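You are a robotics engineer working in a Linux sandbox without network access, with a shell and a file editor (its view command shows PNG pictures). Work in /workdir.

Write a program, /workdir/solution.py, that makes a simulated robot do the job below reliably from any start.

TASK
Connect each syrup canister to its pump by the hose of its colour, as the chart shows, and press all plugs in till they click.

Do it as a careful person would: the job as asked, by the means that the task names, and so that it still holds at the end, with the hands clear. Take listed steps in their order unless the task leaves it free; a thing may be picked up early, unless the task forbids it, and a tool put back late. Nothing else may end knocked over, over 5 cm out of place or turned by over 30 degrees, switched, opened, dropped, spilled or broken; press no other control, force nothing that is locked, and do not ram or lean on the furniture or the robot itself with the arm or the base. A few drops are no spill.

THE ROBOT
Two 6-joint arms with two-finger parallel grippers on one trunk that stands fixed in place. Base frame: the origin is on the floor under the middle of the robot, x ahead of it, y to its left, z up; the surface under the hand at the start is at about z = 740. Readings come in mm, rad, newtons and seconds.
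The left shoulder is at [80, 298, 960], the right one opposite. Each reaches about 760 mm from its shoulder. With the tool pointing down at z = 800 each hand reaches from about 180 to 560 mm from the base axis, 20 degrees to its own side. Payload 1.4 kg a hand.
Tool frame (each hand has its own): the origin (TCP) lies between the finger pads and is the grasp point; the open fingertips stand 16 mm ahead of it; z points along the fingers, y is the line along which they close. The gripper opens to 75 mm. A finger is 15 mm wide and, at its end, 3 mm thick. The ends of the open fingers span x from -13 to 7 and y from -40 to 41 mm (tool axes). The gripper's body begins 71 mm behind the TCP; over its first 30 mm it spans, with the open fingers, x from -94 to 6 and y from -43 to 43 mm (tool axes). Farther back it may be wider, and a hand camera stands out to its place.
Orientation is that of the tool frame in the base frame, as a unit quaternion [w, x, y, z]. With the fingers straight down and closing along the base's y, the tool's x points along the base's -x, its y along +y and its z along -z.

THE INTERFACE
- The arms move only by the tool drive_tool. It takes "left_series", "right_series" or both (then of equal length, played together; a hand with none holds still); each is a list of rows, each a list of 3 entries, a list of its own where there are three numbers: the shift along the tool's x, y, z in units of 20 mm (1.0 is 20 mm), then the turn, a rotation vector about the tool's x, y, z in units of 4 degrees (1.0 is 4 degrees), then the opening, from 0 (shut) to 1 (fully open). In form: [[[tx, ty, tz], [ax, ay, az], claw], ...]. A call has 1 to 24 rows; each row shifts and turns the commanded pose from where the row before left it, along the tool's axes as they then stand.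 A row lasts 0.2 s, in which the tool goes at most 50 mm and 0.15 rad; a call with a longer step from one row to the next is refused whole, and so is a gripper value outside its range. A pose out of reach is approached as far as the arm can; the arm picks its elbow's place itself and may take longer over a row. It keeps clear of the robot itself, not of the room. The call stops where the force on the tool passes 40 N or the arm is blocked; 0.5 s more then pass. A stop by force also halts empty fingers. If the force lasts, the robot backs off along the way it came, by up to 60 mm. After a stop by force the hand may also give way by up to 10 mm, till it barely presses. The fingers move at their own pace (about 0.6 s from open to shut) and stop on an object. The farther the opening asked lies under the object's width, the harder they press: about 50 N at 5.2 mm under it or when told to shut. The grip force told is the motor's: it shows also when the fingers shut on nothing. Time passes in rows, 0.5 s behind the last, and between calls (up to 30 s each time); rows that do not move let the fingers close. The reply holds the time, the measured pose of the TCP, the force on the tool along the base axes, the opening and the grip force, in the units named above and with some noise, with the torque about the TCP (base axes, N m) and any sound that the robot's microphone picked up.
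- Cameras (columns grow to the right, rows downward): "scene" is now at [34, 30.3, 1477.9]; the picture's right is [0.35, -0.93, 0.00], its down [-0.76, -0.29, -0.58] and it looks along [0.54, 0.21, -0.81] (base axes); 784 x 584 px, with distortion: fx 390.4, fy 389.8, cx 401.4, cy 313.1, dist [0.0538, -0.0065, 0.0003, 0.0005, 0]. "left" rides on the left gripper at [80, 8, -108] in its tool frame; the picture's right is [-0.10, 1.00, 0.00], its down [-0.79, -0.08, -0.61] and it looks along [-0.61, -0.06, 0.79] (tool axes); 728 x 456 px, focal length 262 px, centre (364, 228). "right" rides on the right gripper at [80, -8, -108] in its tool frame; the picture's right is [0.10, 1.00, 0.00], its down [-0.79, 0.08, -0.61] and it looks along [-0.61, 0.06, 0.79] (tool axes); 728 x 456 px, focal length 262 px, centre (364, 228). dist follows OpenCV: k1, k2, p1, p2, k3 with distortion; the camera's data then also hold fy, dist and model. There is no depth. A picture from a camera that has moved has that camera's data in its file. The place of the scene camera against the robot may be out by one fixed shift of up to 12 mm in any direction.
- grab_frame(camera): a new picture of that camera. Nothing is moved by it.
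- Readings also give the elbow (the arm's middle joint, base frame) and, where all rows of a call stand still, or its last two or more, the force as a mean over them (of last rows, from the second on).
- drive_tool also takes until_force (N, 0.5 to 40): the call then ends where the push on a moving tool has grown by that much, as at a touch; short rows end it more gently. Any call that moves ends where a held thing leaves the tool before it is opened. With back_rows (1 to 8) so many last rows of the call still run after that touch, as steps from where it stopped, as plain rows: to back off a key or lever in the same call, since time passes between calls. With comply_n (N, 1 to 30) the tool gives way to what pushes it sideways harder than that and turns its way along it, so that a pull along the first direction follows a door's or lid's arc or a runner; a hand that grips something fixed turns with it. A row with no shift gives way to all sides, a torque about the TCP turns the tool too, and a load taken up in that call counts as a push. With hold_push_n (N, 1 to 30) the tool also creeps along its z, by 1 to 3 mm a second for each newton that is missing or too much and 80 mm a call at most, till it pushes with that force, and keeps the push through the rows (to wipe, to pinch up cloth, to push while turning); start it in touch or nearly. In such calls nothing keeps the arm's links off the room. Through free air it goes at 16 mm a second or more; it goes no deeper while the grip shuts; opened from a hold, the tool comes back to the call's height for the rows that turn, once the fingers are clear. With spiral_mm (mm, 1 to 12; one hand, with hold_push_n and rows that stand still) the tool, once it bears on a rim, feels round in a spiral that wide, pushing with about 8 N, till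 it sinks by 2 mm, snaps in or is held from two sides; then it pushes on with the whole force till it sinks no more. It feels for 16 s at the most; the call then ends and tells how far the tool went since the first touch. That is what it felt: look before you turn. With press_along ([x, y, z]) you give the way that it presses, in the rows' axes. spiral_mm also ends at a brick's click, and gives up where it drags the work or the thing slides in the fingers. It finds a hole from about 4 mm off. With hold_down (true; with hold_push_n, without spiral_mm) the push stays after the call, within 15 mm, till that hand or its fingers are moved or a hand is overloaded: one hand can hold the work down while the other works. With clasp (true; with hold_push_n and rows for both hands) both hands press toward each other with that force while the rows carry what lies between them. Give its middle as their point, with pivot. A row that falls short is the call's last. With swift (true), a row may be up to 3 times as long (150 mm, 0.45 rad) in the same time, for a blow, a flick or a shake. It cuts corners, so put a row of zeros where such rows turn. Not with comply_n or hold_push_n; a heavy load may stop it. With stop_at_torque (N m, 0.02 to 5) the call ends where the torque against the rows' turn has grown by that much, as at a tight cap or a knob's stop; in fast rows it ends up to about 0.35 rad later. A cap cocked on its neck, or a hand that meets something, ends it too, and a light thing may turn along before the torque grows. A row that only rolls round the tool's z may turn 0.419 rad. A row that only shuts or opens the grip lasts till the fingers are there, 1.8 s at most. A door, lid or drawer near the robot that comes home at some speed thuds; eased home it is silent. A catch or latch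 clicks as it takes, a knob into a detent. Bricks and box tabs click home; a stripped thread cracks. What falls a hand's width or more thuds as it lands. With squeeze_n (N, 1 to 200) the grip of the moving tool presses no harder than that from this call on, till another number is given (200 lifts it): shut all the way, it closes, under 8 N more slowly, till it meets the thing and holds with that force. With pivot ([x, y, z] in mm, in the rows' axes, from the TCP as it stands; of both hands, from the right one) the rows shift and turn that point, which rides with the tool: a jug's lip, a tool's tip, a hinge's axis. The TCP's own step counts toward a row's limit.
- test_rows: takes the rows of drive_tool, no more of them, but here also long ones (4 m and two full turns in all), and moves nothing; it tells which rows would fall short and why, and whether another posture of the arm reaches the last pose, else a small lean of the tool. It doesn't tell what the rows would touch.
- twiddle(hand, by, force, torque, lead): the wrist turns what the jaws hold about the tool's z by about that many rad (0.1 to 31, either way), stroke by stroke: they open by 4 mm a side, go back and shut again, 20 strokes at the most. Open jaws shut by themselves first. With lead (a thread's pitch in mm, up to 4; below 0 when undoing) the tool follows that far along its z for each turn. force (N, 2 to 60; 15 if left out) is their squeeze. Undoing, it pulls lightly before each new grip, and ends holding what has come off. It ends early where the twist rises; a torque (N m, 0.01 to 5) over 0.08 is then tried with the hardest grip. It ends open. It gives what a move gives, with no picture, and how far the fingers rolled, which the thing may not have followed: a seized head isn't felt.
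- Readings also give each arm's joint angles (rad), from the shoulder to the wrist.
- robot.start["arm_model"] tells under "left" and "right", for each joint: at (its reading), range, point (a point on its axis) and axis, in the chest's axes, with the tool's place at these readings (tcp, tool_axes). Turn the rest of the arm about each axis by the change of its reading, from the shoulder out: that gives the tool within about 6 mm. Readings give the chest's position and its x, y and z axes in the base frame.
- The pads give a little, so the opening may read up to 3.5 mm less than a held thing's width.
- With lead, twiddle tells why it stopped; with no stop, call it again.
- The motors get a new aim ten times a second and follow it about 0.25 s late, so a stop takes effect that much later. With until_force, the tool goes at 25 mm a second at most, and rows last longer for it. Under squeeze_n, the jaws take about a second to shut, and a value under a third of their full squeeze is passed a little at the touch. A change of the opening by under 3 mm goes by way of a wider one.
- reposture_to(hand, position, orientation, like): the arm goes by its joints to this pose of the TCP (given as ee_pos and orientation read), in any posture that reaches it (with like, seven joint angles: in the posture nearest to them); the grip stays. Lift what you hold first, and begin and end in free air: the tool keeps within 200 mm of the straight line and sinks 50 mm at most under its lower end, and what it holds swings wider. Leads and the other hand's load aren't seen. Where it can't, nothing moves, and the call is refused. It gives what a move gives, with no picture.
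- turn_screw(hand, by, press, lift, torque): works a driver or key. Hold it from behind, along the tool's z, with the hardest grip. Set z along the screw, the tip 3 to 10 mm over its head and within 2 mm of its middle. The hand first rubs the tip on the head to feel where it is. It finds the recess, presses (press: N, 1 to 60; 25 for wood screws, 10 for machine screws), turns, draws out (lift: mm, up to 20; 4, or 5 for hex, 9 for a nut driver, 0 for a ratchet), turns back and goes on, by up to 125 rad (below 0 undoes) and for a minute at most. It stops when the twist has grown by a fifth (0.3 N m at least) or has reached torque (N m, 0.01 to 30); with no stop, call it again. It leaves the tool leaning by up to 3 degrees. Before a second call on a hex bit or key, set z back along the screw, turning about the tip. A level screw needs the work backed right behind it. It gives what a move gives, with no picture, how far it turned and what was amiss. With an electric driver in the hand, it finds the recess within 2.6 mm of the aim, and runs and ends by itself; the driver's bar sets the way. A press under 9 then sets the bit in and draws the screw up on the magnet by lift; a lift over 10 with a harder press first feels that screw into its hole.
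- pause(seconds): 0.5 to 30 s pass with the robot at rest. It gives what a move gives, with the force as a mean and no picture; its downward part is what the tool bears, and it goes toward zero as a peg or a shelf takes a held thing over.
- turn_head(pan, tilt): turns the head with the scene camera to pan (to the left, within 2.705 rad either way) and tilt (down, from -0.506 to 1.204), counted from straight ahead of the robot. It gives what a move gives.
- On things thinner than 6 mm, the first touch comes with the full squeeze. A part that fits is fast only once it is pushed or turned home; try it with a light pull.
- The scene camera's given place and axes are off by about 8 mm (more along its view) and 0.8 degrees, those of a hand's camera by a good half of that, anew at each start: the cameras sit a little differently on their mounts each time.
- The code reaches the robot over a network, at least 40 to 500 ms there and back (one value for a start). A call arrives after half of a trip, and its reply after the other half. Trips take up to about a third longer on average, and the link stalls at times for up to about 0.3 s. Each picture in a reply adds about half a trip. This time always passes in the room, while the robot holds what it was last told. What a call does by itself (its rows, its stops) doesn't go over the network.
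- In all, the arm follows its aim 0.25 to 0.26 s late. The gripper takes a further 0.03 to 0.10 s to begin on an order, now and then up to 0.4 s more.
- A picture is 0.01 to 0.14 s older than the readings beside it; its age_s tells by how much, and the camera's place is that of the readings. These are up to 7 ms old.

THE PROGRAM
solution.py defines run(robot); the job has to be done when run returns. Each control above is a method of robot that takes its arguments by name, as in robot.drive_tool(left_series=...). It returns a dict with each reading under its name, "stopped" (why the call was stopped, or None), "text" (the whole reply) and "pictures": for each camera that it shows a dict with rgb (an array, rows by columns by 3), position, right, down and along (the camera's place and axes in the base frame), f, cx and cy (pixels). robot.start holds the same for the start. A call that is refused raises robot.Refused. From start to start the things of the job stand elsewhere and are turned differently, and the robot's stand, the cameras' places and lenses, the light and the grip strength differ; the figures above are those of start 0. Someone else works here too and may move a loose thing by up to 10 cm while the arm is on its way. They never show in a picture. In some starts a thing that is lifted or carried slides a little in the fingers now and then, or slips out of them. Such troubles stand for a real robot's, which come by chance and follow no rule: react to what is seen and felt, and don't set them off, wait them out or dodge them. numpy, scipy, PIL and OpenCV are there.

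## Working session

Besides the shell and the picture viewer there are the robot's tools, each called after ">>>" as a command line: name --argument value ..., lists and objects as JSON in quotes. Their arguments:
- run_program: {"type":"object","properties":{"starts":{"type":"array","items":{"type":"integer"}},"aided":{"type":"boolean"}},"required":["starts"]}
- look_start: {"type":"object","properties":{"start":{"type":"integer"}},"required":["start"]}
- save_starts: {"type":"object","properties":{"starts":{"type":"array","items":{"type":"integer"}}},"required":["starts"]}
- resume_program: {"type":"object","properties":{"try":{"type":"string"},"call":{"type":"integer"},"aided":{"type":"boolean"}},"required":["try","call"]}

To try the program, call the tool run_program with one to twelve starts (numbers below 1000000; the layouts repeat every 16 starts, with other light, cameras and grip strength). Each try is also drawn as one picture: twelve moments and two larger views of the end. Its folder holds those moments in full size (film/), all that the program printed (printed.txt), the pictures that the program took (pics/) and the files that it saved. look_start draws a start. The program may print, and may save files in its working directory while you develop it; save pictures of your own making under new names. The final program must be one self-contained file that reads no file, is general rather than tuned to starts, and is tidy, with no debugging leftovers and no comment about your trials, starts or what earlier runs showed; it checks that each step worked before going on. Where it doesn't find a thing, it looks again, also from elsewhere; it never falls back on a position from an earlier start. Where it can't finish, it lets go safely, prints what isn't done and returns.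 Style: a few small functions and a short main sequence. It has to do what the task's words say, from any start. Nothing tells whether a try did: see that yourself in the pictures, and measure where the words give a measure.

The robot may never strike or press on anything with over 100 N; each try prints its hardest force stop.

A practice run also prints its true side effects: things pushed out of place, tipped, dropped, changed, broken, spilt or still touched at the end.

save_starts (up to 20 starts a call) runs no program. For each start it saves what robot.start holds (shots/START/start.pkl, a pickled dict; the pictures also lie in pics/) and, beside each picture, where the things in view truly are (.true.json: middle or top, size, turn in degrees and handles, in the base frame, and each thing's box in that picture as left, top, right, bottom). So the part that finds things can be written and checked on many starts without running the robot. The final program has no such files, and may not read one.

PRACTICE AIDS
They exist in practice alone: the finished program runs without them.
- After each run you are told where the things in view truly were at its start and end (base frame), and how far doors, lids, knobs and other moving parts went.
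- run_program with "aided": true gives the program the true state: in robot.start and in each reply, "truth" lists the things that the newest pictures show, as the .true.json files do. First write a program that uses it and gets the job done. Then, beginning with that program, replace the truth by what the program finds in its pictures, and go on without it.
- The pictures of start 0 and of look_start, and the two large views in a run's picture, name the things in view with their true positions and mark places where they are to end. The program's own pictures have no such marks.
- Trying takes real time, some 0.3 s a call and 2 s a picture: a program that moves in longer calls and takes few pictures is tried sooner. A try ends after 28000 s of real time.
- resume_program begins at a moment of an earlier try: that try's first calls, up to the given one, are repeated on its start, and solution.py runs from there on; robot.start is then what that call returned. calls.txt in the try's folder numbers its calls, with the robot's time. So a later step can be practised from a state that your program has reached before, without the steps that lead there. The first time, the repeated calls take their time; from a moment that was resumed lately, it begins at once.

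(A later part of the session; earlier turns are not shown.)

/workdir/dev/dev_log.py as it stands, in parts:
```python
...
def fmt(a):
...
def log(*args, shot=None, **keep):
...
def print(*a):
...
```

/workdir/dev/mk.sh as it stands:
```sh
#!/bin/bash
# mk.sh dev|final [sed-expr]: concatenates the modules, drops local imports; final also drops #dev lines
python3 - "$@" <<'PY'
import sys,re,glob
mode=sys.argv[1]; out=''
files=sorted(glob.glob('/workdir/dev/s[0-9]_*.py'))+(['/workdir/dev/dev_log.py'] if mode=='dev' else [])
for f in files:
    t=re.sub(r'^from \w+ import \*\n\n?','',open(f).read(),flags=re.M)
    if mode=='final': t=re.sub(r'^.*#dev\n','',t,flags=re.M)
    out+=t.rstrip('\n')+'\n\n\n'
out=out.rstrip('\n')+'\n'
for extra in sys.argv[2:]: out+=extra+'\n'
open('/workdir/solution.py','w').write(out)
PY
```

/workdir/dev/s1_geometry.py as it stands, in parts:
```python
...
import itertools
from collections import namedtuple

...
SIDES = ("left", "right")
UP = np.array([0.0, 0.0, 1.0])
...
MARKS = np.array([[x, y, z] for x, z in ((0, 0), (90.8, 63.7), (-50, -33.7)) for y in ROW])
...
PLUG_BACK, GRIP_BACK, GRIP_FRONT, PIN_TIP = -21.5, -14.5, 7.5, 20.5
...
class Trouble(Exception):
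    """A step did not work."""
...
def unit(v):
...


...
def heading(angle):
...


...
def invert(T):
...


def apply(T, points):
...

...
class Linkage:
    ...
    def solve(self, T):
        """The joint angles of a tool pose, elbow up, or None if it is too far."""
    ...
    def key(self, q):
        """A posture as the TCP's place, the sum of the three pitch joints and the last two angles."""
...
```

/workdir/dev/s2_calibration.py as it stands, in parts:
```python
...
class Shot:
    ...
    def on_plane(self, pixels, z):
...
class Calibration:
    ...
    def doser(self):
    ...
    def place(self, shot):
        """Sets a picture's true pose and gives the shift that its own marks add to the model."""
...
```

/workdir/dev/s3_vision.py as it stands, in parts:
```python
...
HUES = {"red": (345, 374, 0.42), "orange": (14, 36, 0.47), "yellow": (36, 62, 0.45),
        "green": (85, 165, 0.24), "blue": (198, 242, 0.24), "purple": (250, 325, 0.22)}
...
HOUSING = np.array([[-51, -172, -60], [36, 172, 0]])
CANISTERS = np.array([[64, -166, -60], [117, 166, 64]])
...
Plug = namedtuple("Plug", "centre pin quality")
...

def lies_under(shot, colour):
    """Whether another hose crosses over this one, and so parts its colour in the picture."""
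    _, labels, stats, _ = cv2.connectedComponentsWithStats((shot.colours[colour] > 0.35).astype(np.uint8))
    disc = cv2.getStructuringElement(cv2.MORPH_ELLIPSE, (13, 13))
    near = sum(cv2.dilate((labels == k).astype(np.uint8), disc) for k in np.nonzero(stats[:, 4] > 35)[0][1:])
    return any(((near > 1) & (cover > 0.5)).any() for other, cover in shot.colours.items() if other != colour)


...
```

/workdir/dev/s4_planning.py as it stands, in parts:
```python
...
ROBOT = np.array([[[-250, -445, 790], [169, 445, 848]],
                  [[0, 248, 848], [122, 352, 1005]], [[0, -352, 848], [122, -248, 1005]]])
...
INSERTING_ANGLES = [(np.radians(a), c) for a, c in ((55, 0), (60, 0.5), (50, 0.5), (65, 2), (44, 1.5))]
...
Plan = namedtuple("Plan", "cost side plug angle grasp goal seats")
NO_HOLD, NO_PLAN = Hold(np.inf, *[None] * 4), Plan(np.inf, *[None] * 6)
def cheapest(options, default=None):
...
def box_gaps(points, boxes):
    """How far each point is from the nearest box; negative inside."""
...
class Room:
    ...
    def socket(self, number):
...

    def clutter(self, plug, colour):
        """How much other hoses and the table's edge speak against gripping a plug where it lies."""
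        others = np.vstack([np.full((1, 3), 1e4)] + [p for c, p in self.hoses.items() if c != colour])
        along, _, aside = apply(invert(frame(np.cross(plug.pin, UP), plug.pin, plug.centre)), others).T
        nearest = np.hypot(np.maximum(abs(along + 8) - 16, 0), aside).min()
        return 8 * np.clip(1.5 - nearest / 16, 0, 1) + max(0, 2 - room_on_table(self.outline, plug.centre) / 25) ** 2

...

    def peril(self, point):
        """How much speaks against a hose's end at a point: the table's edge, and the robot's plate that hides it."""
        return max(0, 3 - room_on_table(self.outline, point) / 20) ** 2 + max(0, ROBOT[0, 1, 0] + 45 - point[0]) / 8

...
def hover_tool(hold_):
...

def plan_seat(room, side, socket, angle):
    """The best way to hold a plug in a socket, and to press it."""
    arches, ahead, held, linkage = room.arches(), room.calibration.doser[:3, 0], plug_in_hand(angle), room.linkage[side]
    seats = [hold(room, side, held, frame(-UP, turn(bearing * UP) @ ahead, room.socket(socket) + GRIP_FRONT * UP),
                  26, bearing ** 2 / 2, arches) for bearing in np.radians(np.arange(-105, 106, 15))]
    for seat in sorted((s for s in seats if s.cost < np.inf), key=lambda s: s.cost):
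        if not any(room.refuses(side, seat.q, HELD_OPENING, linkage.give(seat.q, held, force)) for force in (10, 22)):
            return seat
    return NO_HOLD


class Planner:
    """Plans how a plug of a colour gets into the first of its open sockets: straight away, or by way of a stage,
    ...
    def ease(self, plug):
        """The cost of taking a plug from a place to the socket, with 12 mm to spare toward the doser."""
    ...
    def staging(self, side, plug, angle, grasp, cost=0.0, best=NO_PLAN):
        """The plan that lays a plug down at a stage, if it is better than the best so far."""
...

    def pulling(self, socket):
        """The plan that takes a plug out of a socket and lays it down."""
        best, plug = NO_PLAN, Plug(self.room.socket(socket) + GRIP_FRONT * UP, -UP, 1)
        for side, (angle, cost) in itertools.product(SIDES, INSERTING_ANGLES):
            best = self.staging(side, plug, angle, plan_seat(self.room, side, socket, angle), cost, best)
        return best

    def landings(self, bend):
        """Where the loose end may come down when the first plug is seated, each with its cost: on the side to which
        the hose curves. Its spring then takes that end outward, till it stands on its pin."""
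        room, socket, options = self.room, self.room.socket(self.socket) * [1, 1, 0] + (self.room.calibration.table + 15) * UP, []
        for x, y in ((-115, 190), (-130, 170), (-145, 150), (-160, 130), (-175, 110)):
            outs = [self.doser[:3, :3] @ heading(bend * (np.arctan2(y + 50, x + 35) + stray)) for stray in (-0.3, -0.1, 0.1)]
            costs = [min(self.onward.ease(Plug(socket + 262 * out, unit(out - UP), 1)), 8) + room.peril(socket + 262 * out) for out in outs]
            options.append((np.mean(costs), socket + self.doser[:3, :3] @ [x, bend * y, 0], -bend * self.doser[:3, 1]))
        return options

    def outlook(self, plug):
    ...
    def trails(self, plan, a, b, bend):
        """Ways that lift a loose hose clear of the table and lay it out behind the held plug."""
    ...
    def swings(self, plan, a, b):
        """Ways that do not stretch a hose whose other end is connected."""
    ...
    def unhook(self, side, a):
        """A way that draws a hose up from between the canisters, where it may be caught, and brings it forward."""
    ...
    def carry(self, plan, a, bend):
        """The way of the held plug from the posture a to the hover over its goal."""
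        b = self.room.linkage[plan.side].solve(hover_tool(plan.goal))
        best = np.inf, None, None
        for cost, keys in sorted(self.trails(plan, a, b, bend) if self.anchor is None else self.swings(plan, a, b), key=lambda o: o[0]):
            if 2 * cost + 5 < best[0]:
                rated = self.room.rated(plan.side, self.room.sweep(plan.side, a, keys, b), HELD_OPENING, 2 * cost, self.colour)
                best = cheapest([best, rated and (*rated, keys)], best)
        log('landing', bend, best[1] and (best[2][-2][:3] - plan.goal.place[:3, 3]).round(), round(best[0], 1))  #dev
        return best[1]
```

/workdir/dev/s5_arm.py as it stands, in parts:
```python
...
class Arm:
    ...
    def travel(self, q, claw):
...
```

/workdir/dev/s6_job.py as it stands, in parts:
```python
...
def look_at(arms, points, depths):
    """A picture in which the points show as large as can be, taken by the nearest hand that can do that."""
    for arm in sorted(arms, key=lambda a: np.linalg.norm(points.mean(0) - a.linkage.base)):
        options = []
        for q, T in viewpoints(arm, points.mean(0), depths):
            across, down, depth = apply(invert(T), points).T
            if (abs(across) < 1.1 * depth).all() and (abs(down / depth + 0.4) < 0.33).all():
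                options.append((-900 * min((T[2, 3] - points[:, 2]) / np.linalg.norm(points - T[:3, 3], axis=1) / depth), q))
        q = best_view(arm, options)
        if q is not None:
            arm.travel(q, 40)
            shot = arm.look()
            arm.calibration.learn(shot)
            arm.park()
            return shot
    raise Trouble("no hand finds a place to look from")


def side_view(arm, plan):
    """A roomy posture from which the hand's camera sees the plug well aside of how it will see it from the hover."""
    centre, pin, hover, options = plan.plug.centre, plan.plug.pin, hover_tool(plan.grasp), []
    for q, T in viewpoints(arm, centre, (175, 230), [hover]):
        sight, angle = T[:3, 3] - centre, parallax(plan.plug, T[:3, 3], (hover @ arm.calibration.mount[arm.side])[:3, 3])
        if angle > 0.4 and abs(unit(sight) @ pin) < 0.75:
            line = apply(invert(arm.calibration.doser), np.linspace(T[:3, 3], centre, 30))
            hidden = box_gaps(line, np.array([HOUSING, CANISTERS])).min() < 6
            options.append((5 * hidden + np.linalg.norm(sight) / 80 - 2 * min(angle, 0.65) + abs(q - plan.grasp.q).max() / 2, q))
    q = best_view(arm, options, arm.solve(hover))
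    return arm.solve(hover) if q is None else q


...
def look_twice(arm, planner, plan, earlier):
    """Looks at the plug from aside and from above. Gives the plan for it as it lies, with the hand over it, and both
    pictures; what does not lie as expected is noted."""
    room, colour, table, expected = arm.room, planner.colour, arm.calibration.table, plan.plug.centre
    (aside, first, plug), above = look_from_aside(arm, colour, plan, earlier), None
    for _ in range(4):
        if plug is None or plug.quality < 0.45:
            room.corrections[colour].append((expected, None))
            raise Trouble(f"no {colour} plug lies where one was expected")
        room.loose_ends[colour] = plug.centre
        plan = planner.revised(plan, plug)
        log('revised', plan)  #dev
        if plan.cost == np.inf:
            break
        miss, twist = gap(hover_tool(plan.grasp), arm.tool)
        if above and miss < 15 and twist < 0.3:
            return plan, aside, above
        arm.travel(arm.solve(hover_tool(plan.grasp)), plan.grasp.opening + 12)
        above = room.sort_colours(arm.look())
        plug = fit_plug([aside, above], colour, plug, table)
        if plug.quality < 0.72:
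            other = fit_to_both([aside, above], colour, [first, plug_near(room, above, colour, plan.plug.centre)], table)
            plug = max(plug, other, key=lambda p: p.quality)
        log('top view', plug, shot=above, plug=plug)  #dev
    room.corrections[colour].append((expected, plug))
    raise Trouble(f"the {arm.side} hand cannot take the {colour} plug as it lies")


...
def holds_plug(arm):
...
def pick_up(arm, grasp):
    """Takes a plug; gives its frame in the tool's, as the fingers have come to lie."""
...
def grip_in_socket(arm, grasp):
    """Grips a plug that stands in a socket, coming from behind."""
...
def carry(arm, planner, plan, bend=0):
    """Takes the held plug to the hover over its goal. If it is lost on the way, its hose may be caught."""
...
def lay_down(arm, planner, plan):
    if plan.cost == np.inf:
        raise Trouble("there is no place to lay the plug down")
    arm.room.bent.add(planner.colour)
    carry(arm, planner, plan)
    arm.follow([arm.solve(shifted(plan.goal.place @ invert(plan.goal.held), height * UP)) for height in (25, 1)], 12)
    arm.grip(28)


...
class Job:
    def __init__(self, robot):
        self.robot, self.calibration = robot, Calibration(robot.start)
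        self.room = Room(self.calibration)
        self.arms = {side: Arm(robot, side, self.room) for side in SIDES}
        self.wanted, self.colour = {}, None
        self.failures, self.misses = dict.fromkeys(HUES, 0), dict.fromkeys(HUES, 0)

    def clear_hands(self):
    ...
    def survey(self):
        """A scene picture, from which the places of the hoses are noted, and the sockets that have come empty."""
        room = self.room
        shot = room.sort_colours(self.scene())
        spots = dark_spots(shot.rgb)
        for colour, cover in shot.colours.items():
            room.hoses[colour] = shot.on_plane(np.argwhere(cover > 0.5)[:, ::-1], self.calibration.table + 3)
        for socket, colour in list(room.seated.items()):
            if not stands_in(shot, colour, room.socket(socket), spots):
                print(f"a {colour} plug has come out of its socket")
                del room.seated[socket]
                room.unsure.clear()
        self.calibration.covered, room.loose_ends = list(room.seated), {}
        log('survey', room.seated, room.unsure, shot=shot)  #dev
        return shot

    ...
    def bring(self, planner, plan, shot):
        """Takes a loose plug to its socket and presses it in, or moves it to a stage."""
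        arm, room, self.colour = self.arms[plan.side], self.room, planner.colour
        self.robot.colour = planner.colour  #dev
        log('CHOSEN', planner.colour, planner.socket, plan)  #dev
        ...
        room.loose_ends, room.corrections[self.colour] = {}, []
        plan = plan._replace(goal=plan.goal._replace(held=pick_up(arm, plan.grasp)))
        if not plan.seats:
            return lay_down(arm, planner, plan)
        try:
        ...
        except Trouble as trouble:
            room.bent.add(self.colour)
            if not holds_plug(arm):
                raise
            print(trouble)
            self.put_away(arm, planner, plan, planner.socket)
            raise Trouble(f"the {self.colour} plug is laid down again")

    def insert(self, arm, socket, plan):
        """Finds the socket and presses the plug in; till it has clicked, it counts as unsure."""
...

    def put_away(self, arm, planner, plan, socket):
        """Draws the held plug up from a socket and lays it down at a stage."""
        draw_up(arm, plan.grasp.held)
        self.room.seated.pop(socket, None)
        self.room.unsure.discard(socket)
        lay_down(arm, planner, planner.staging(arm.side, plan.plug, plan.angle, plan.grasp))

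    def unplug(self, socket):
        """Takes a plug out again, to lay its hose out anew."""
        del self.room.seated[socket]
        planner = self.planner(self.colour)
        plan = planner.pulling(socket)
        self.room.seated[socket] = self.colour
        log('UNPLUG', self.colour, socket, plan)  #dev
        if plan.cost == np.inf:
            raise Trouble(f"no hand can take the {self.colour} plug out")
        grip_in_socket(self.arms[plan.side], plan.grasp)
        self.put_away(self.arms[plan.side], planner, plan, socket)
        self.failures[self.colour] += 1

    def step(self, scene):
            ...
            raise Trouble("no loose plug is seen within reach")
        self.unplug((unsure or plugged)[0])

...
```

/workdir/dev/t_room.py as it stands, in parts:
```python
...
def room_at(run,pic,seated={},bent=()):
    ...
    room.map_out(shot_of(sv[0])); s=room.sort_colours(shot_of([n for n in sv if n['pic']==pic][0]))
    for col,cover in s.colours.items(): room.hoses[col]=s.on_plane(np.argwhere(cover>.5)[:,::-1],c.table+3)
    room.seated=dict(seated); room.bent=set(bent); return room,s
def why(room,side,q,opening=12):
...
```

View /tmp/m.png

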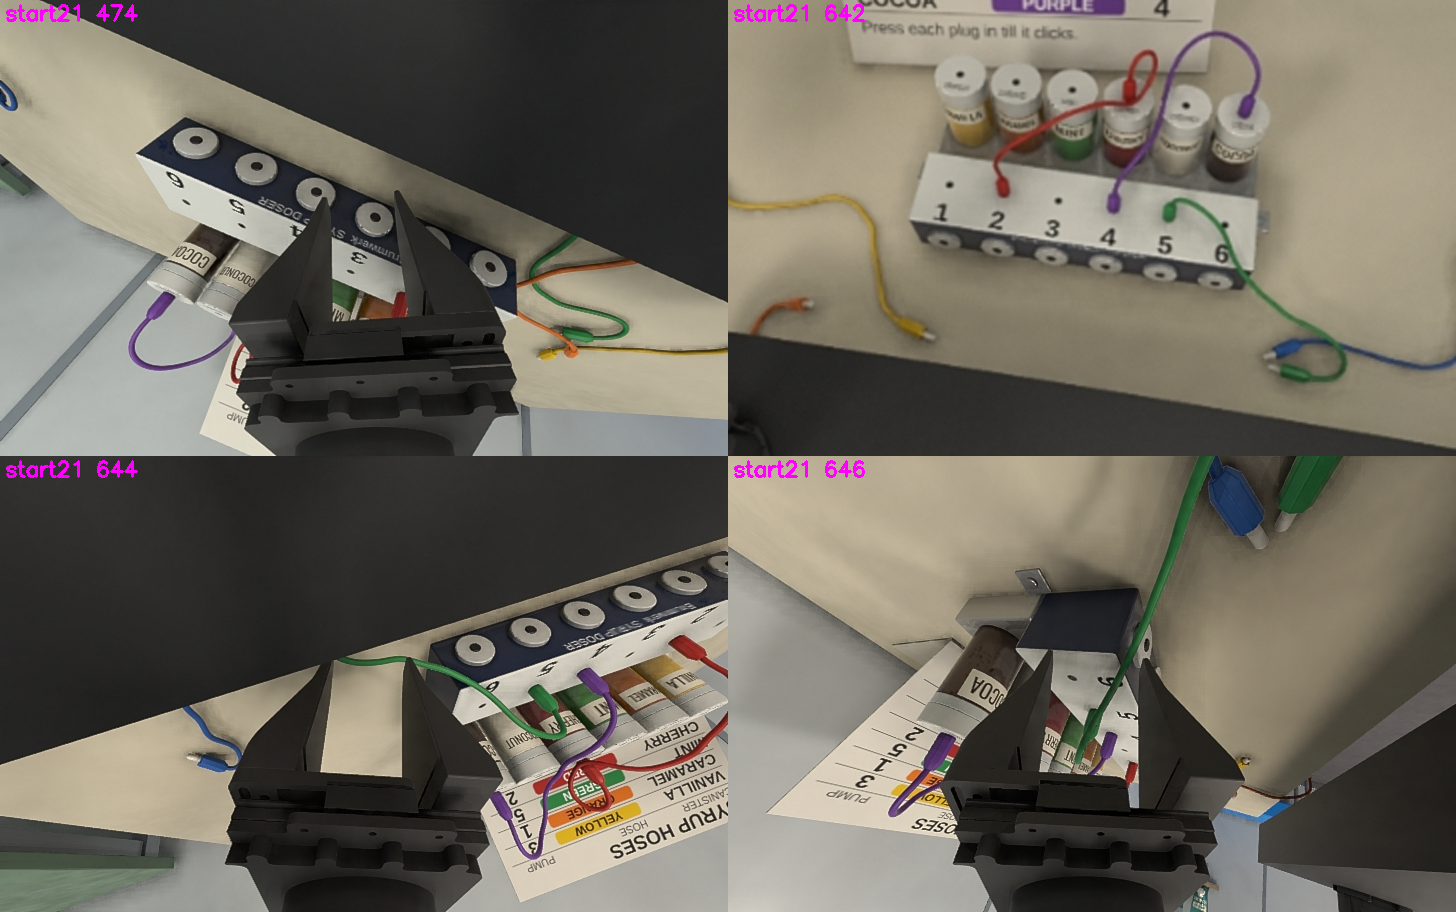

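```bash
cd /workdir/dev; python3 - <<'E'
def edit(p,pairs):
    t=open(p).read()
    for a,b in pairs:
        assert t.count(a)==1,(p,a,t.count(a))
        t=t.replace(a,b)
    open(p,'w').write(t)
edit('s4_planning.py',[
('''    def clutter(self, plug, colour):''','''    def hides(self, point, eye):
        """Whether the doser or the robot is in the line of sight to a point."""
        line = np.linspace(eye, point, 30)
        return (box_gaps(line, ROBOT).min() < 12
                or box_gaps(apply(invert(self.calibration.doser), line), np.array([HOUSING, CANISTERS])).min() < 6)

    def clutter(self, plug, colour):'''),
('''    def peril(self, point):''','''    def course(self, socket):
        """The direction, from the doser's x axis, in which the hose of a seated plug runs to its far end."""
        points = apply(invert(self.calibration.doser), self.hoses[self.seated[socket]])[:, :2] - MARKS[socket, :2]
        x, y = max([[0, 1], *points[np.linalg.norm(points, axis=1) < 300]], key=np.linalg.norm)
        return np.arctan2(y, x)

    def peril(self, point):'''),
('''def plan_seat(room, side, socket, angle):
    """The best way to hold a plug in a socket, and to press it."""''','''def plan_seat(room, side, socket, angle, wish=0.0):
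    """The best way to hold a plug in a socket, and to press it, with the hand's bearing near the wish."""'''),
('''26, bearing ** 2 / 2, arches)''','''26, (bearing - wish) ** 2 * (0.5 + 3 * abs(wish)), arches)'''),
('''    def pulling(self, socket):
        """The plan that takes a plug out of a socket and lays it down."""
        best, plug = NO_PLAN, Plug(self.room.socket(socket) + GRIP_FRONT * UP, -UP, 1)
        for side, (angle, cost) in itertools.product(SIDES, INSERTING_ANGLES):
            best = self.staging(side, plug, angle, plan_seat(self.room, side, socket, angle), cost, best)
        return best
''','''    def pulling(self, socket, course, seats):
        """The plan that takes a plug out of a socket, and lays it down or seats it again. It is then turned so that
        its hose, which keeps its bend, swings from its course toward the best landing."""
        best, plug, swing = NO_PLAN, Plug(self.room.socket(socket) + GRIP_FRONT * UP, -UP, 1), 0.0
        if seats and self.onward:
            x, y, _ = (cheapest(self.landings(np.sign(course)))[1] - self.room.socket(self.socket)) @ self.doser[:3, :3]
            swing = np.clip(np.arctan2(y, x) - course, -1.1, 1.1)
        for side, (angle, cost) in itertools.product(SIDES, INSERTING_ANGLES):
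            grasp = plan_seat(self.room, side, socket, angle, -swing / 2)
            if seats:
                goal = plan_seat(self.room, side, self.socket, angle, swing / 2)
                best = cheapest([best, Plan(cost + grasp.cost + goal.cost, side, plug, angle, grasp, goal, True)], best)
            else:
                best = self.staging(side, plug, angle, grasp, cost, best)
        return best
'''),
('''        for x, y in ((-115, 190), (-130, 170), (-145, 150), (-160, 130), (-175, 110)):
            outs = [self.doser[:3, :3] @ heading(bend * (np.arctan2(y + 50, x + 35) + stray)) for stray in (-0.3, -0.1, 0.1)]
            costs = [min(self.onward.ease(Plug(socket + 262 * out, unit(out - UP), 1)), 8) + room.peril(socket + 262 * out) for out in outs]
            options.append((np.mean(costs), socket + self.doser[:3, :3] @ [x, bend * y, 0], -bend * self.doser[:3, 1]))
        return options
''','''        courses = np.radians(np.arange(80, 141, 5))
        outs = [self.doser[:3, :3] @ heading(bend * course) for course in courses]
        costs = [min(self.onward.ease(Plug(socket + 262 * out, unit(out - UP), 1)) + room.peril(socket + 262 * out), 8) for out in outs]
        for x, y in ((-115, 190), (-130, 170), (-145, 150), (-160, 130), (-175, 110)):
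            chances = np.exp(-((courses - np.arctan2(y + 50, x + 35) + 0.15) / 0.2) ** 2)
            cost = np.average(costs + 4 * (courses < np.pi / 2), weights=chances)
            options.append((cost, socket + self.doser[:3, :3] @ [x, bend * y, 0], -bend * self.doser[:3, 1]))
        return options
'''),
('''        best = np.inf, None, None
        for cost, keys in sorted(self.trails(plan, a, b, bend) if self.anchor is None else self.swings(plan, a, b), key=lambda o: o[0]):
''','''        best, above = (np.inf, None, None), self.room.linkage[plan.side].key(b) + [0, 0, 45, 0, 0, 0]
        ways = list(self.trails(plan, a, b, bend) if self.anchor is None else self.swings(plan, a, b))
        for cost, keys in sorted(ways + [(cost + 1.5, [*keys, above]) for cost, keys in ways], key=lambda o: o[0]):
'''),
('''(best[2][-2][:3] - plan''','''(best[2][min(1, len(best[2]) - 2 + (self.anchor is None))][:3] - plan'''),
])
edit('s6_job.py',[
('''            line = apply(invert(arm.calibration.doser), np.linspace(T[:3, 3], centre, 30))
            hidden = box_gaps(line, np.array([HOUSING, CANISTERS])).min() < 6
            options.append((5 * hidden + np.linalg.norm(sight) / 80 - 2 * min(angle, 0.65) + abs(q - plan.grasp.q).max() / 2, q))
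''','''            cost = 5 * arm.room.hides(centre, T[:3, 3]) + np.linalg.norm(sight) / 80 - 2 * min(angle, 0.65)
            options.append((cost + abs(q - plan.grasp.q).max() / 2, q))
'''),
('''                options.append((-900 * min((T[2, 3] - points[:, 2]) / np.linalg.norm(points - T[:3, 3], axis=1) / depth), q))
''','''                size = min((T[2, 3] - points[:, 2]) / np.linalg.norm(points - T[:3, 3], axis=1) / depth)
                options.append((5 * arm.room.hides(points.mean(0) + 15 * UP, T[:3, 3]) - 900 * size, q))
'''),
('''    for _ in range(4):
        if plug is None or plug.quality < 0.45:''','''    for looks in range(4):
        if plug is None or plug.quality < 0.45:'''),
('''        arm.travel(arm.solve(hover_tool(plan.grasp)), plan.grasp.opening + 12)
        above =''','''        arm.travel(arm.solve(hover_tool(plan.grasp)), plan.grasp.opening + 12)
        if looks == 3 and plug.quality > 0.75:
            return plan, aside, above
        above ='''),
('''    if plan.cost == np.inf:
        raise Trouble("there is no place to lay the plug down")
    arm.room.bent''','''    arm.room.bent'''),
('''        plan = plan._replace(goal=plan.goal._replace(held=pick_up(arm, plan.grasp)))
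        if not plan.seats:
''','''        if planner.carry(plan, arm.q, bend) is None:
            room.shunned[arm.side].append(plan.goal.q)
            raise Trouble(f"the {arm.side} arm would find no free way with the {self.colour} plug")
        self.deliver(arm, planner, plan._replace(goal=plan.goal._replace(held=pick_up(arm, plan.grasp))), bend)

    def deliver(self, arm, planner, plan, bend):
        """Takes the held plug to its goal. If it will not go into its socket, it is laid down at a stage or put back."""
        if not plan.seats:
'''),
('''            room.bent.add(self.colour)
            if not holds_plug(arm):
                raise
            print(trouble)
            self.put_away(arm, planner, plan, planner.socket)
''','''            self.room.bent.add(self.colour)
            if not holds_plug(arm):
                raise
            print(trouble)
            self.take_out(arm, plan, planner.socket)
            back = plan._replace(cost=100, goal=plan.grasp, seats=False)
            lay_down(arm, planner, planner.staging(arm.side, plan.plug, plan.angle, plan.grasp, best=back))
'''),
('''    def put_away(self, arm, planner, plan, socket):
        """Draws the held plug up from a socket and lays it down at a stage."""
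''','''    def take_out(self, arm, plan, socket):
'''),
('''        lay_down(arm, planner, planner.staging(arm.side, plan.plug, plan.angle, plan.grasp))

    def unplug(self, socket):
        """Takes a plug out again, to lay its hose out anew."""
        del self.room.seated[socket]
        planner = self.planner(self.colour)
        plan = planner.pulling(socket)
        self.room.seated[socket] = self.colour
        log('UNPLUG', self.colour, socket, plan)  #dev
        if plan.cost == np.inf:
            raise Trouble(f"no hand can take the {self.colour} plug out")
        grip_in_socket(self.arms[plan.side], plan.grasp)
        self.put_away(self.arms[plan.side], planner, plan, socket)
        self.failures[self.colour] += 1
''','''
    def redo(self, socket):
        """Takes a plug out and seats it again, with its hose laid out anew; every third time it is laid down instead."""
        self.redone[self.colour] += 1
        course = self.room.course(socket)
        del self.room.seated[socket]
        planner = self.planner(self.colour)
        plan = planner.pulling(socket, course, self.redone[self.colour] % 3 > 0)
        self.room.seated[socket] = self.colour
        log('UNPLUG', self.colour, socket, round(np.degrees(course)), plan, plan.grasp and np.degrees(np.arctan2(*plan.grasp.place[1::-1, 0])).round())  #dev
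        if plan.cost == np.inf:
            raise Trouble(f"no hand can take the {self.colour} plug out")
        arm = self.arms[plan.side]
        grip_in_socket(arm, plan.grasp)
        self.take_out(arm, plan, socket)
        self.deliver(arm, planner, plan, np.sign(course))
        self.failures[self.colour] += 1
'''),
('''        self.unplug((unsure''','''        self.redo((unsure'''),
('''        self.failures, self.misses = dict.fromkeys(HUES, 0), dict.fromkeys(HUES, 0)
''','''        self.failures, self.misses, self.redone = Counter(), Counter(), Counter()
'''),
])
edit('s1_geometry.py',[('from collections import namedtuple','from collections import Counter, namedtuple')])
E
cat > /tmp/a.py <<'E'
import sys; sys.path.insert(0,'/workdir/dev')
import os; os.chdir('/workdir/dev')
from t_room import *
s4_planning.log=lambda *a,**k: print('   ',*map(fmt,a))
room,s=room_at('024_start21',454,{3:'purple',11:'purple',1:'red',9:'red'},['blue','orange','green'])
pl=Planner(room,'blue',[5,10]); plug=Plug(np.array([206,-201,747.]),heading(np.radians(130)),1)
plan=pl.best(plug); print(fmt(plan)); L=room.linkage[plan.side]; a=L.solve(hover_tool(plan.grasp)); t=time.time(); pl.carry(plan,a,-1); print(time.time()-t)
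for col,pump,lid in [('green',4,8),('red',1,9),('orange',0,7),('blue',5,10),('yellow',2,6),('purple',3,11)]:
    room.seated={}
    print(col,[[round(l[0],1) for l in Planner(room,col,[pump,lid]).landings(b)] for b in (1,-1)])
for pic,col,pump,lid in ((241,'orange',0,7),(312,'blue',5,10),(188,'green',4,8),(157,'green',4,8)):
    room,s=room_at('024_start21',pic,{3:'purple',11:'purple',pump:col}); c=room.course(pump); del room.seated[pump]
    pl=Planner(room,col,[pump,lid]); t=time.time(); plan=pl.pulling(pump,c,True); print(col,np.degrees(c),fmt(plan),np.degrees(np.arctan2(*plan.grasp.place[1::-1, 0])).round(),time.time()-t)
    L=room.linkage[plan.side]; a=L.solve(hover_tool(plan.grasp)); pl.carry(plan,a,np.sign(c)); h=pl.unhook(plan.side,a); print(len(h)); pl.carry(plan,h[-1],np.sign(c))
E
python3 /tmp/a.py
```

```text
Plan(direct right a70 cost 1.0 g 0.0 open 22 roll 0 s 0.0 goal [343. -73.] dir -16)
    landing -1 [-129.  -76.  225.] 18.8
0.8742001056671143
green [[7.9, 7.2, 6.4, 6.1, 6.8], [0.3, 0.5, 1.5, 3.5, 5.9]]
red [[0.6, 0.3, 0.6, 1.8, 4.1], [7.9, 7.2, 6.4, 6.1, 6.8]]
orange [[2.6, 1.3, 1.0, 1.9, 4.0], [7.9, 7.2, 6.4, 6.1, 6.8]]
blue [[7.9, 7.2, 6.4, 6.1, 6.8], [0.3, 0.5, 1.5, 3.5, 5.9]]
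yellow [[0.4, 0.5, 1.5, 3.5, 5.9], [0.9, 0.7, 1.5, 3.5, 5.9]]
purple [[0.8, 0.6, 1.5, 3.5, 5.9], [0.3, 0.5, 1.5, 3.5, 5.9]]
orange 91.1170687798905 Plan(direct left a55 cost 0.6 g 0.6 open 26 roll 0 s 0.0 goal [346. 207.] dir 29) -46.0 0.44678544998168945
    landing 1.0 [-144.   54.  229.] 7.9
20
    landing 1.0 [-145.   54.  229.] 9.8
blue 105.56403952142567 Plan(direct right a55 cost 0.4 g 0.1 open 26 roll 0 s 0.3 goal [343. -73.] dir 44) -31.0 0.532947301864624
    landing 1.0 [-160.   34.  229.] 22.4
21
    landing 1.0 [-160.   34.  229.] 19.4
green 24.982580236110717 Plan(direct right a55 cost 0.8 g 0.7 open 26 roll 0 s 0.1 goal [343. -17.] dir 44) -31.0 0.578312873840332
    landing 1.0 [-160.   34.  229.] 21.7
21
    landing 1.0 [-160.   34.  229.] 19.2
green -40.01834082550432 Plan(direct right a55 cost 0.8 g 0.1 open 26 roll 0 s 0.7 goal [343. -17.] dir -31) 44.0 0.5224862098693848
    landing -1.0 [-131.  -79.  225.] 12.6
21
    landing -1.0 [-131.  -79.  225.] 11.6
```

```bash
cd /workdir/dev; cat > edit.py <<'E'
def edit(p,pairs):
    t=open('/workdir/dev/'+p).read()
    for a,b in pairs:
        assert t.count(a)==1,(p,a,t.count(a))
        t=t.replace(a,b)
    open('/workdir/dev/'+p,'w').write(t)
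E
python3 - <<'E'
from edit import edit
edit('s4_planning.py',[('''        x, y = max([[0, 1], *points[np.linalg.norm(points, axis=1) < 300]], key=np.linalg.norm)
''','''        x, y = np.median(sorted([[0, 1], *points[np.linalg.norm(points, axis=1) < 300]], key=np.linalg.norm)[-60:], axis=0)
''')])
E
python3 /tmp/a.py | grep -v "landing\|^2[01]$" | tail -4; ./mk.sh dev "MOST_STEPS=30"
```

```text
orange 93.96891174111404 Plan(direct left a55 cost 0.6 g 0.6 open 26 roll 0 s 0.0 goal [346. 207.] dir 29) -46.0 0.43936586380004883
blue 104.56921298167116 Plan(direct right a55 cost 0.4 g 0.1 open 26 roll 0 s 0.3 goal [343. -73.] dir 44) -31.0 0.5240578651428223
green 24.507781869210596 Plan(direct right a55 cost 0.8 g 0.7 open 26 roll 0 s 0.1 goal [343. -17.] dir 44) -31.0 0.5508854389190674
green -40.20522530890658 Plan(direct right a55 cost 0.8 g 0.1 open 26 roll 0 s 0.7 goal [343. -17.] dir -31) 44.0 0.5353853702545166
```

```bash
cd /workdir/dev; cat > /tmp/b.py <<'E'
import sys; sys.path.insert(0,'/workdir/dev')
from t_room import *
ims=[]
for run,pic in (('024_start21',241),('024_start21',417)):
    room,s=room_at(run,pic,{})
    im=s.rgb.copy()//3
    for col,rgb in dict(red=(255,0,0),orange=(255,140,0),yellow=(255,255,0),green=(0,255,0),blue=(0,100,255),purple=(255,0,255)).items():
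        im[s.colours[col]>.5]=rgb
        n,l,st,_=cv2.connectedComponentsWithStats((s.colours[col]>.5).astype(np.uint8)); print(col,sorted(st[1:,4])[::-1][:12])
    ims.append(cv2.resize(im[205:433,130:620],None,fx=3,fy=3,interpolation=cv2.INTER_NEAREST))
cv2.imwrite('/tmp/m.png',np.vstack(ims)[...,::-1])
E
python3 /tmp/b.py
```

```text
red [111, 104, 87, 13, 4, 3, 1, 1]
orange [281, 68, 29, 10, 8, 7, 6, 4, 3, 3, 3, 2]
yellow [516]
green [532]
blue [176, 65, 12, 7, 6, 5, 3, 2]
purple [126, 61]
red [72, 63]
orange [549]
yellow [389, 98, 7, 2, 2]
green [245, 243]
blue [401]
purple [125, 59]
```

View /tmp/m.png

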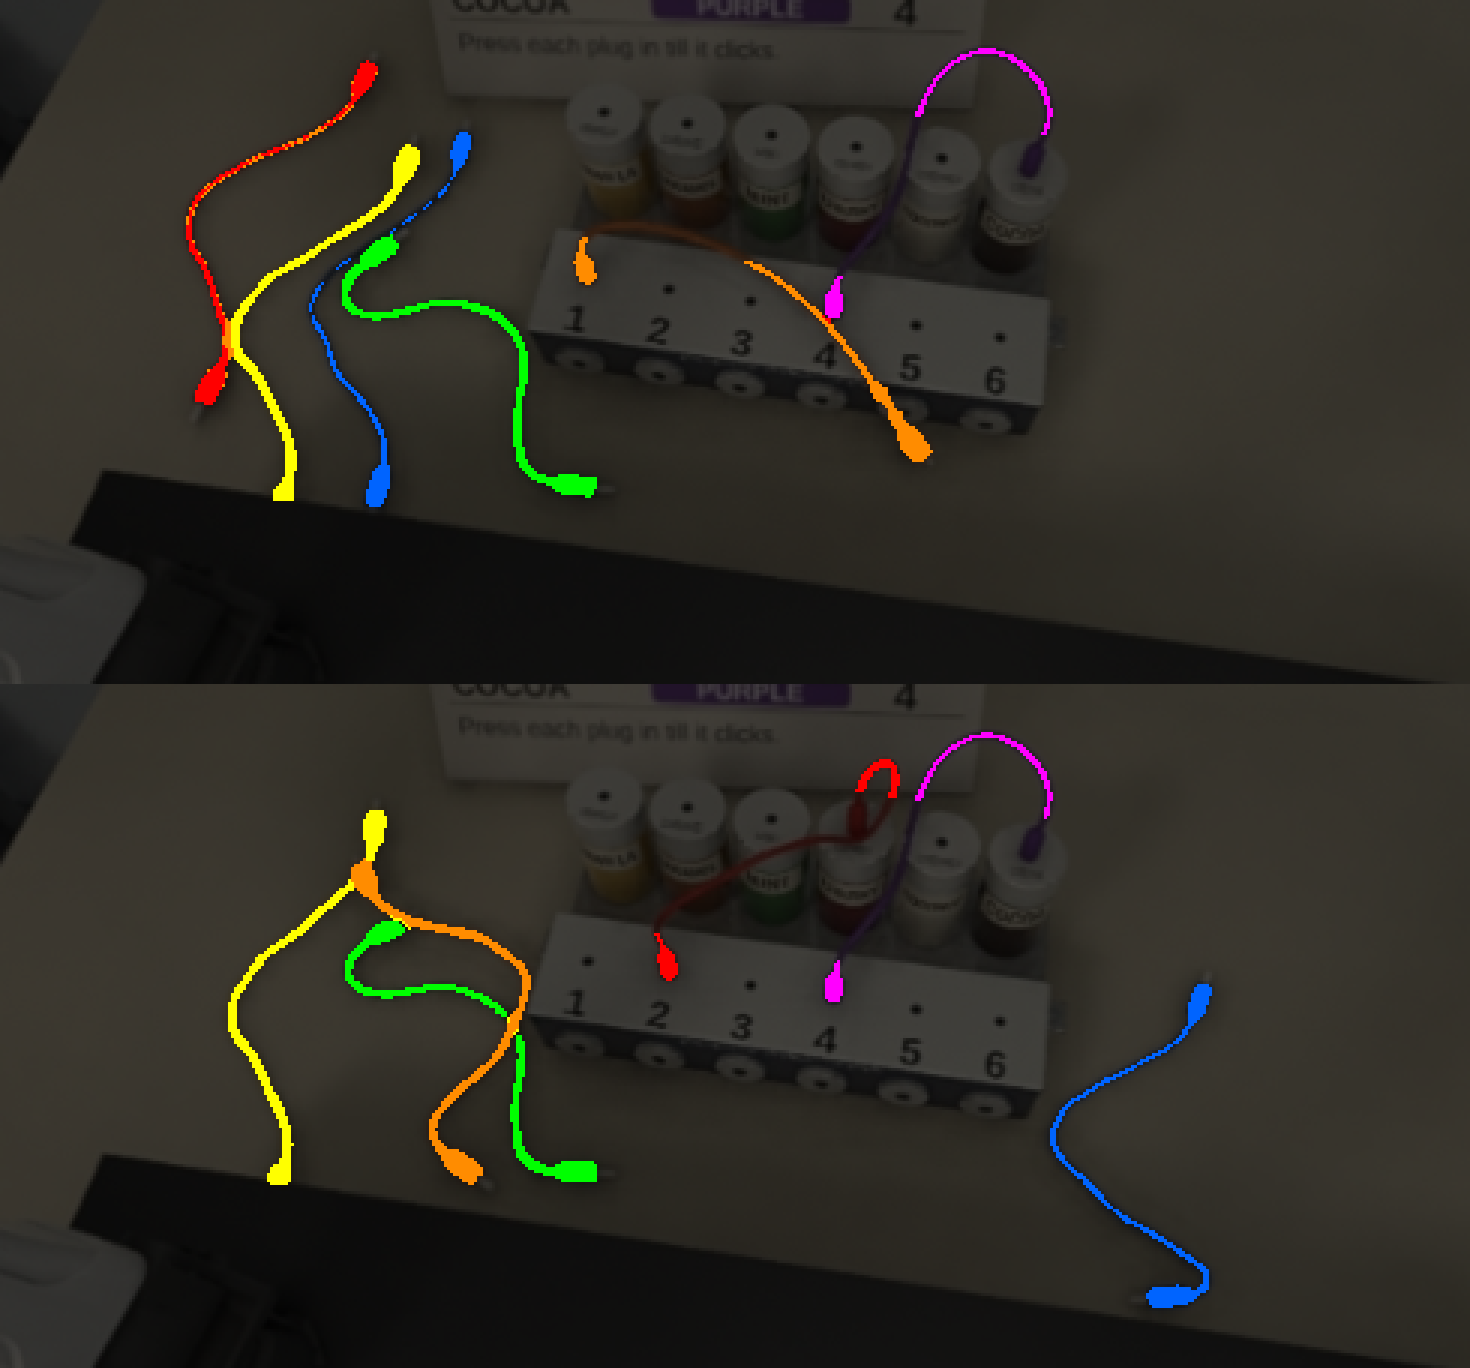

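```bash
cd /workdir/dev; python3 - <<'E'
from edit import edit
edit('s3_vision.py',[('''def lies_under(shot, colour):
    """Whether another hose crosses over this one, and so parts its colour in the picture."""
    _, labels, stats, _ = cv2.connectedComponentsWithStats((shot.colours[colour] > 0.35).astype(np.uint8))
    disc = cv2.getStructuringElement(cv2.MORPH_ELLIPSE, (13, 13))
    near = sum(cv2.dilate((labels == k).astype(np.uint8), disc) for k in np.nonzero(stats[:, 4] > 35)[0][1:])
''','''def pieces(shot, colour):
    """A mask for each piece of a hose in a scene picture; the blurred edges of other hoses make only scraps."""
    _, labels, stats, _ = cv2.connectedComponentsWithStats((shot.colours[colour] > 0.35).astype(np.uint8))
    return [(labels == k).astype(np.uint8) for k in np.nonzero(stats[:, 4] > 35)[0][1:]]


def hose_places(shot, colour, table):
    """Where a hose would lie on the table, by a scene picture."""
    return shot.on_plane(np.argwhere(sum(pieces(shot, colour)) * shot.colours[colour] > 0.5)[:, ::-1], table + 3)


def lies_under(shot, colour):
    """Whether another hose crosses over this one, and so parts its colour in the picture."""
    disc = cv2.getStructuringElement(cv2.MORPH_ELLIPSE, (13, 13))
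    near = sum(cv2.dilate(piece, disc) for piece in pieces(shot, colour))
''')])
edit('s6_job.py',[('''        for colour, cover in shot.colours.items():
            room.hoses[colour] = shot.on_plane(np.argwhere(cover > 0.5)[:, ::-1], self.calibration.table + 3)
''','''        room.hoses = {colour: hose_places(shot, colour, self.calibration.table) for colour in HUES}
''')])
edit('t_room.py',[('''    for col,cover in s.colours.items(): room.hoses[col]=s.on_plane(np.argwhere(cover>.5)[:,::-1],c.table+3)
''','''    room.hoses={col:hose_places(s,col,c.table) for col in HUES}
''')])
E
python3 /tmp/a.py | grep -v "landing\|^2[01]$" | tail -4; ./mk.sh dev "MOST_STEPS=30"
```

```text
orange -105.40241850689443 Plan(direct left a55 cost 0.7 g 0.1 open 26 roll 0 s 0.6 goal [346. 207.] dir -46) 29.0 0.4285755157470703
blue 104.56921298167116 Plan(direct right a55 cost 0.4 g 0.1 open 26 roll 0 s 0.3 goal [343. -73.] dir 44) -31.0 0.5175104141235352
green 24.615680322652015 Plan(direct right a55 cost 0.8 g 0.7 open 26 roll 0 s 0.1 goal [343. -17.] dir 44) -31.0 0.488863468170166
green -40.20522530890658 Plan(direct right a55 cost 0.8 g 0.1 open 26 roll 0 s 0.7 goal [343. -17.] dir -31) 44.0 0.519390344619751
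```

>>> run_program --starts '[21,25,37]' --aided true

```text
start 21: the program ran to its end; ended at 2014 s after 803 calls; force stops 0; side effects: none; picture: runs/025_start21/film.png
truly, at the start (base frame, mm): yellow hose middle [318.0, 426.0, 743.0]; yellow hose plug middle [176.0, 386.0, 746.0], turned -90.0 degrees; yellow hose plug middle [462.0, 389.0, 746.0], turned -90.0 degrees; orange hose middle [405.0, -350.0, 743.0]; orange hose plug middle [261.0, -316.0, 746.0], turned -88.0 degrees; orange hose plug middle [545.0, -305.0, 746.0], turned -88.0 degrees; green hose middle [454.0, -214.0, 743.0]; green hose plug middle [306.0, -211.0, 746.0], turned -76.0 degrees; green hose plug middle [582.0, -141.0, 746.0], turned -76.0 degrees; red hose middle [395.0, 495.0, 743.0]; red hose plug middle [250.0, 465.0, 746.0], turned -93.0 degrees; red hose plug middle [535.0, 447.0, 746.0], turned -93.0 degrees; blue hose middle [336.0, 377.0, 743.0]; blue hose plug middle [198.0, 325.0, 746.0], turned -85.0 degrees; blue hose plug middle [482.0, 352.0, 746.0], turned -85.0 degrees; purple hose middle [379.0, -224.0, 750.0]
truly, at the end (base frame, mm): yellow hose middle [434.0, 147.0, 885.0]; yellow hose plug middle [446.0, 210.0, 873.0], turned -126.0 degrees; yellow hose plug middle [355.0, 98.0, 808.0], turned 127.0 degrees; orange hose middle [280.0, 132.0, 794.0]; orange hose plug middle [355.0, 210.0, 808.0], turned -115.0 degrees; orange hose plug middle [192.0, 19.0, 753.0], turned 95.0 degrees; green hose middle [440.0, 26.0, 881.0]; green hose plug middle [355.0, -14.0, 808.0], turned -22.0 degrees; green hose plug middle [445.0, 98.0, 873.0], turned 21.0 degrees; red hose middle [440.0, 119.0, 888.0]; red hose plug middle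 [355.0, 154.0, 808.0], turned -127.0 degrees; red hose plug middle [446.0, 42.0, 873.0], turned -156.0 degrees; blue hose middle [409.0, -6.0, 885.0]; blue hose plug middle [355.0, -70.0, 808.0], turned -37.0 degrees; blue hose plug middle [445.0, -14.0, 873.0], turned -143.0 degrees; purple hose middle [440.0, -10.0, 886.0]
not connected: orange

start 25: the program ran to its end; ended at 1491 s after 700 calls; force stops 0; side effects: none; picture: runs/025_start25/film.png
truly, at the start (base frame, mm): yellow hose middle [317.0, 495.0, 743.0]; yellow hose plug middle [175.0, 456.0, 746.0], turned -90.0 degrees; yellow hose plug middle [460.0, 456.0, 746.0], turned -90.0 degrees; orange hose middle [433.0, -285.0, 743.0]; orange hose plug middle [285.0, -282.0, 746.0], turned -76.0 degrees; orange hose plug middle [561.0, -212.0, 746.0], turned -76.0 degrees; green hose middle [374.0, -84.0, 743.0]; green hose plug middle [248.0, -7.0, 746.0], turned -106.0 degrees; green hose plug middle [522.0, -86.0, 746.0], turned -106.0 degrees; red hose middle [370.0, 615.0, 743.0]; red hose plug middle [234.0, 558.0, 746.0], turned -83.0 degrees; red hose plug middle [517.0, 594.0, 746.0], turned -83.0 degrees; blue hose middle [339.0, 362.0, 743.0]; blue hose plug middle [212.0, 285.0, 746.0], turned -74.0 degrees; blue hose plug middle [486.0, 363.0, 746.0], turned -74.0 degrees; purple hose middle [359.0, -199.0, 743.0]
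truly, at the end (base frame, mm): yellow hose middle [413.0, 239.0, 898.0]; yellow hose plug middle [445.0, 310.0, 873.0], turned -139.0 degrees; yellow hose plug middle [355.0, 198.0, 808.0], turned 68.0 degrees; orange hose middle [441.0, 306.0, 868.0]; orange hose plug middle [354.0, 310.0, 808.0], turned -18.0 degrees; orange hose plug middle [445.0, 254.0, 873.0], turned -3.0 degrees; green hose middle [439.0, 126.0, 886.0]; green hose plug middle [355.0, 86.0, 808.0], turned -42.0 degrees; green hose plug middle [446.0, 198.0, 873.0], turned 19.0 degrees; red hose middle [401.0, 184.0, 891.0]; red hose plug middle [355.0, 254.0, 808.0], turned -37.0 degrees; red hose plug middle [445.0, 142.0, 873.0], turned 141.0 degrees; blue hose middle [339.0, 361.0, 743.0]; blue hose plug middle [212.0, 285.0, 746.0], turned -75.0 degrees; purple hose middle [441.0, 94.0, 887.0]; purple hose plug middle [355.0, 142.0, 808.0], turned -37.0 degrees
not connected: blue

start 37: the program ran to its end; ended at 1682 s after 830 calls; force stops 0; side effects: none; picture: runs/025_start37/film.png
truly, at the start (base frame, mm): yellow hose middle [318.0, 426.0, 743.0]; yellow hose plug middle [176.0, 386.0, 746.0], turned -90.0 degrees; yellow hose plug middle [461.0, 389.0, 746.0], turned -89.0 degrees; orange hose middle [405.0, -350.0, 743.0]; orange hose plug middle [261.0, -316.0, 746.0], turned -88.0 degrees; orange hose plug middle [545.0, -305.0, 746.0], turned -88.0 degrees; green hose middle [454.0, -214.0, 743.0]; green hose plug middle [306.0, -210.0, 746.0], turned -76.0 degrees; green hose plug middle [583.0, -141.0, 746.0], turned -76.0 degrees; red hose middle [394.0, 495.0, 743.0]; red hose plug middle [250.0, 465.0, 746.0], turned -93.0 degrees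; red hose plug middle [534.0, 447.0, 746.0], turned -93.0 degrees; blue hose middle [336.0, 377.0, 743.0]; blue hose plug middle [198.0, 325.0, 746.0], turned -85.0 degrees; blue hose plug middle [482.0, 352.0, 746.0], turned -85.0 degrees; purple hose middle [379.0, -224.0, 750.0]
truly, at the end (base frame, mm): yellow hose middle [415.0, 159.0, 876.0]; yellow hose plug middle [445.0, 210.0, 873.0], turned -67.0 degrees; yellow hose plug middle [355.0, 98.0, 808.0], turned 54.0 degrees; orange hose middle [429.0, 197.0, 874.0]; orange hose plug middle [355.0, 210.0, 808.0], turned 70.0 degrees; orange hose plug middle [446.0, 154.0, 874.0], turned -39.0 degrees; green hose middle [432.0, 46.0, 878.0]; green hose plug middle [355.0, -14.0, 808.0], turned -22.0 degrees; green hose plug middle [445.0, 98.0, 873.0], turned 68.0 degrees; red hose middle [439.0, 116.0, 884.0]; red hose plug middle [355.0, 154.0, 808.0], turned -128.0 degrees; red hose plug middle [445.0, 42.0, 873.0], turned -154.0 degrees; blue hose middle [411.0, -8.0, 878.0]; blue hose plug middle [355.0, -70.0, 808.0], turned -37.0 degrees; blue hose plug middle [445.0, -14.0, 874.0], turned -146.0 degrees; purple hose middle [439.0, -18.0, 882.0]
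all six hoses are connected, and all plugs have clicked
```

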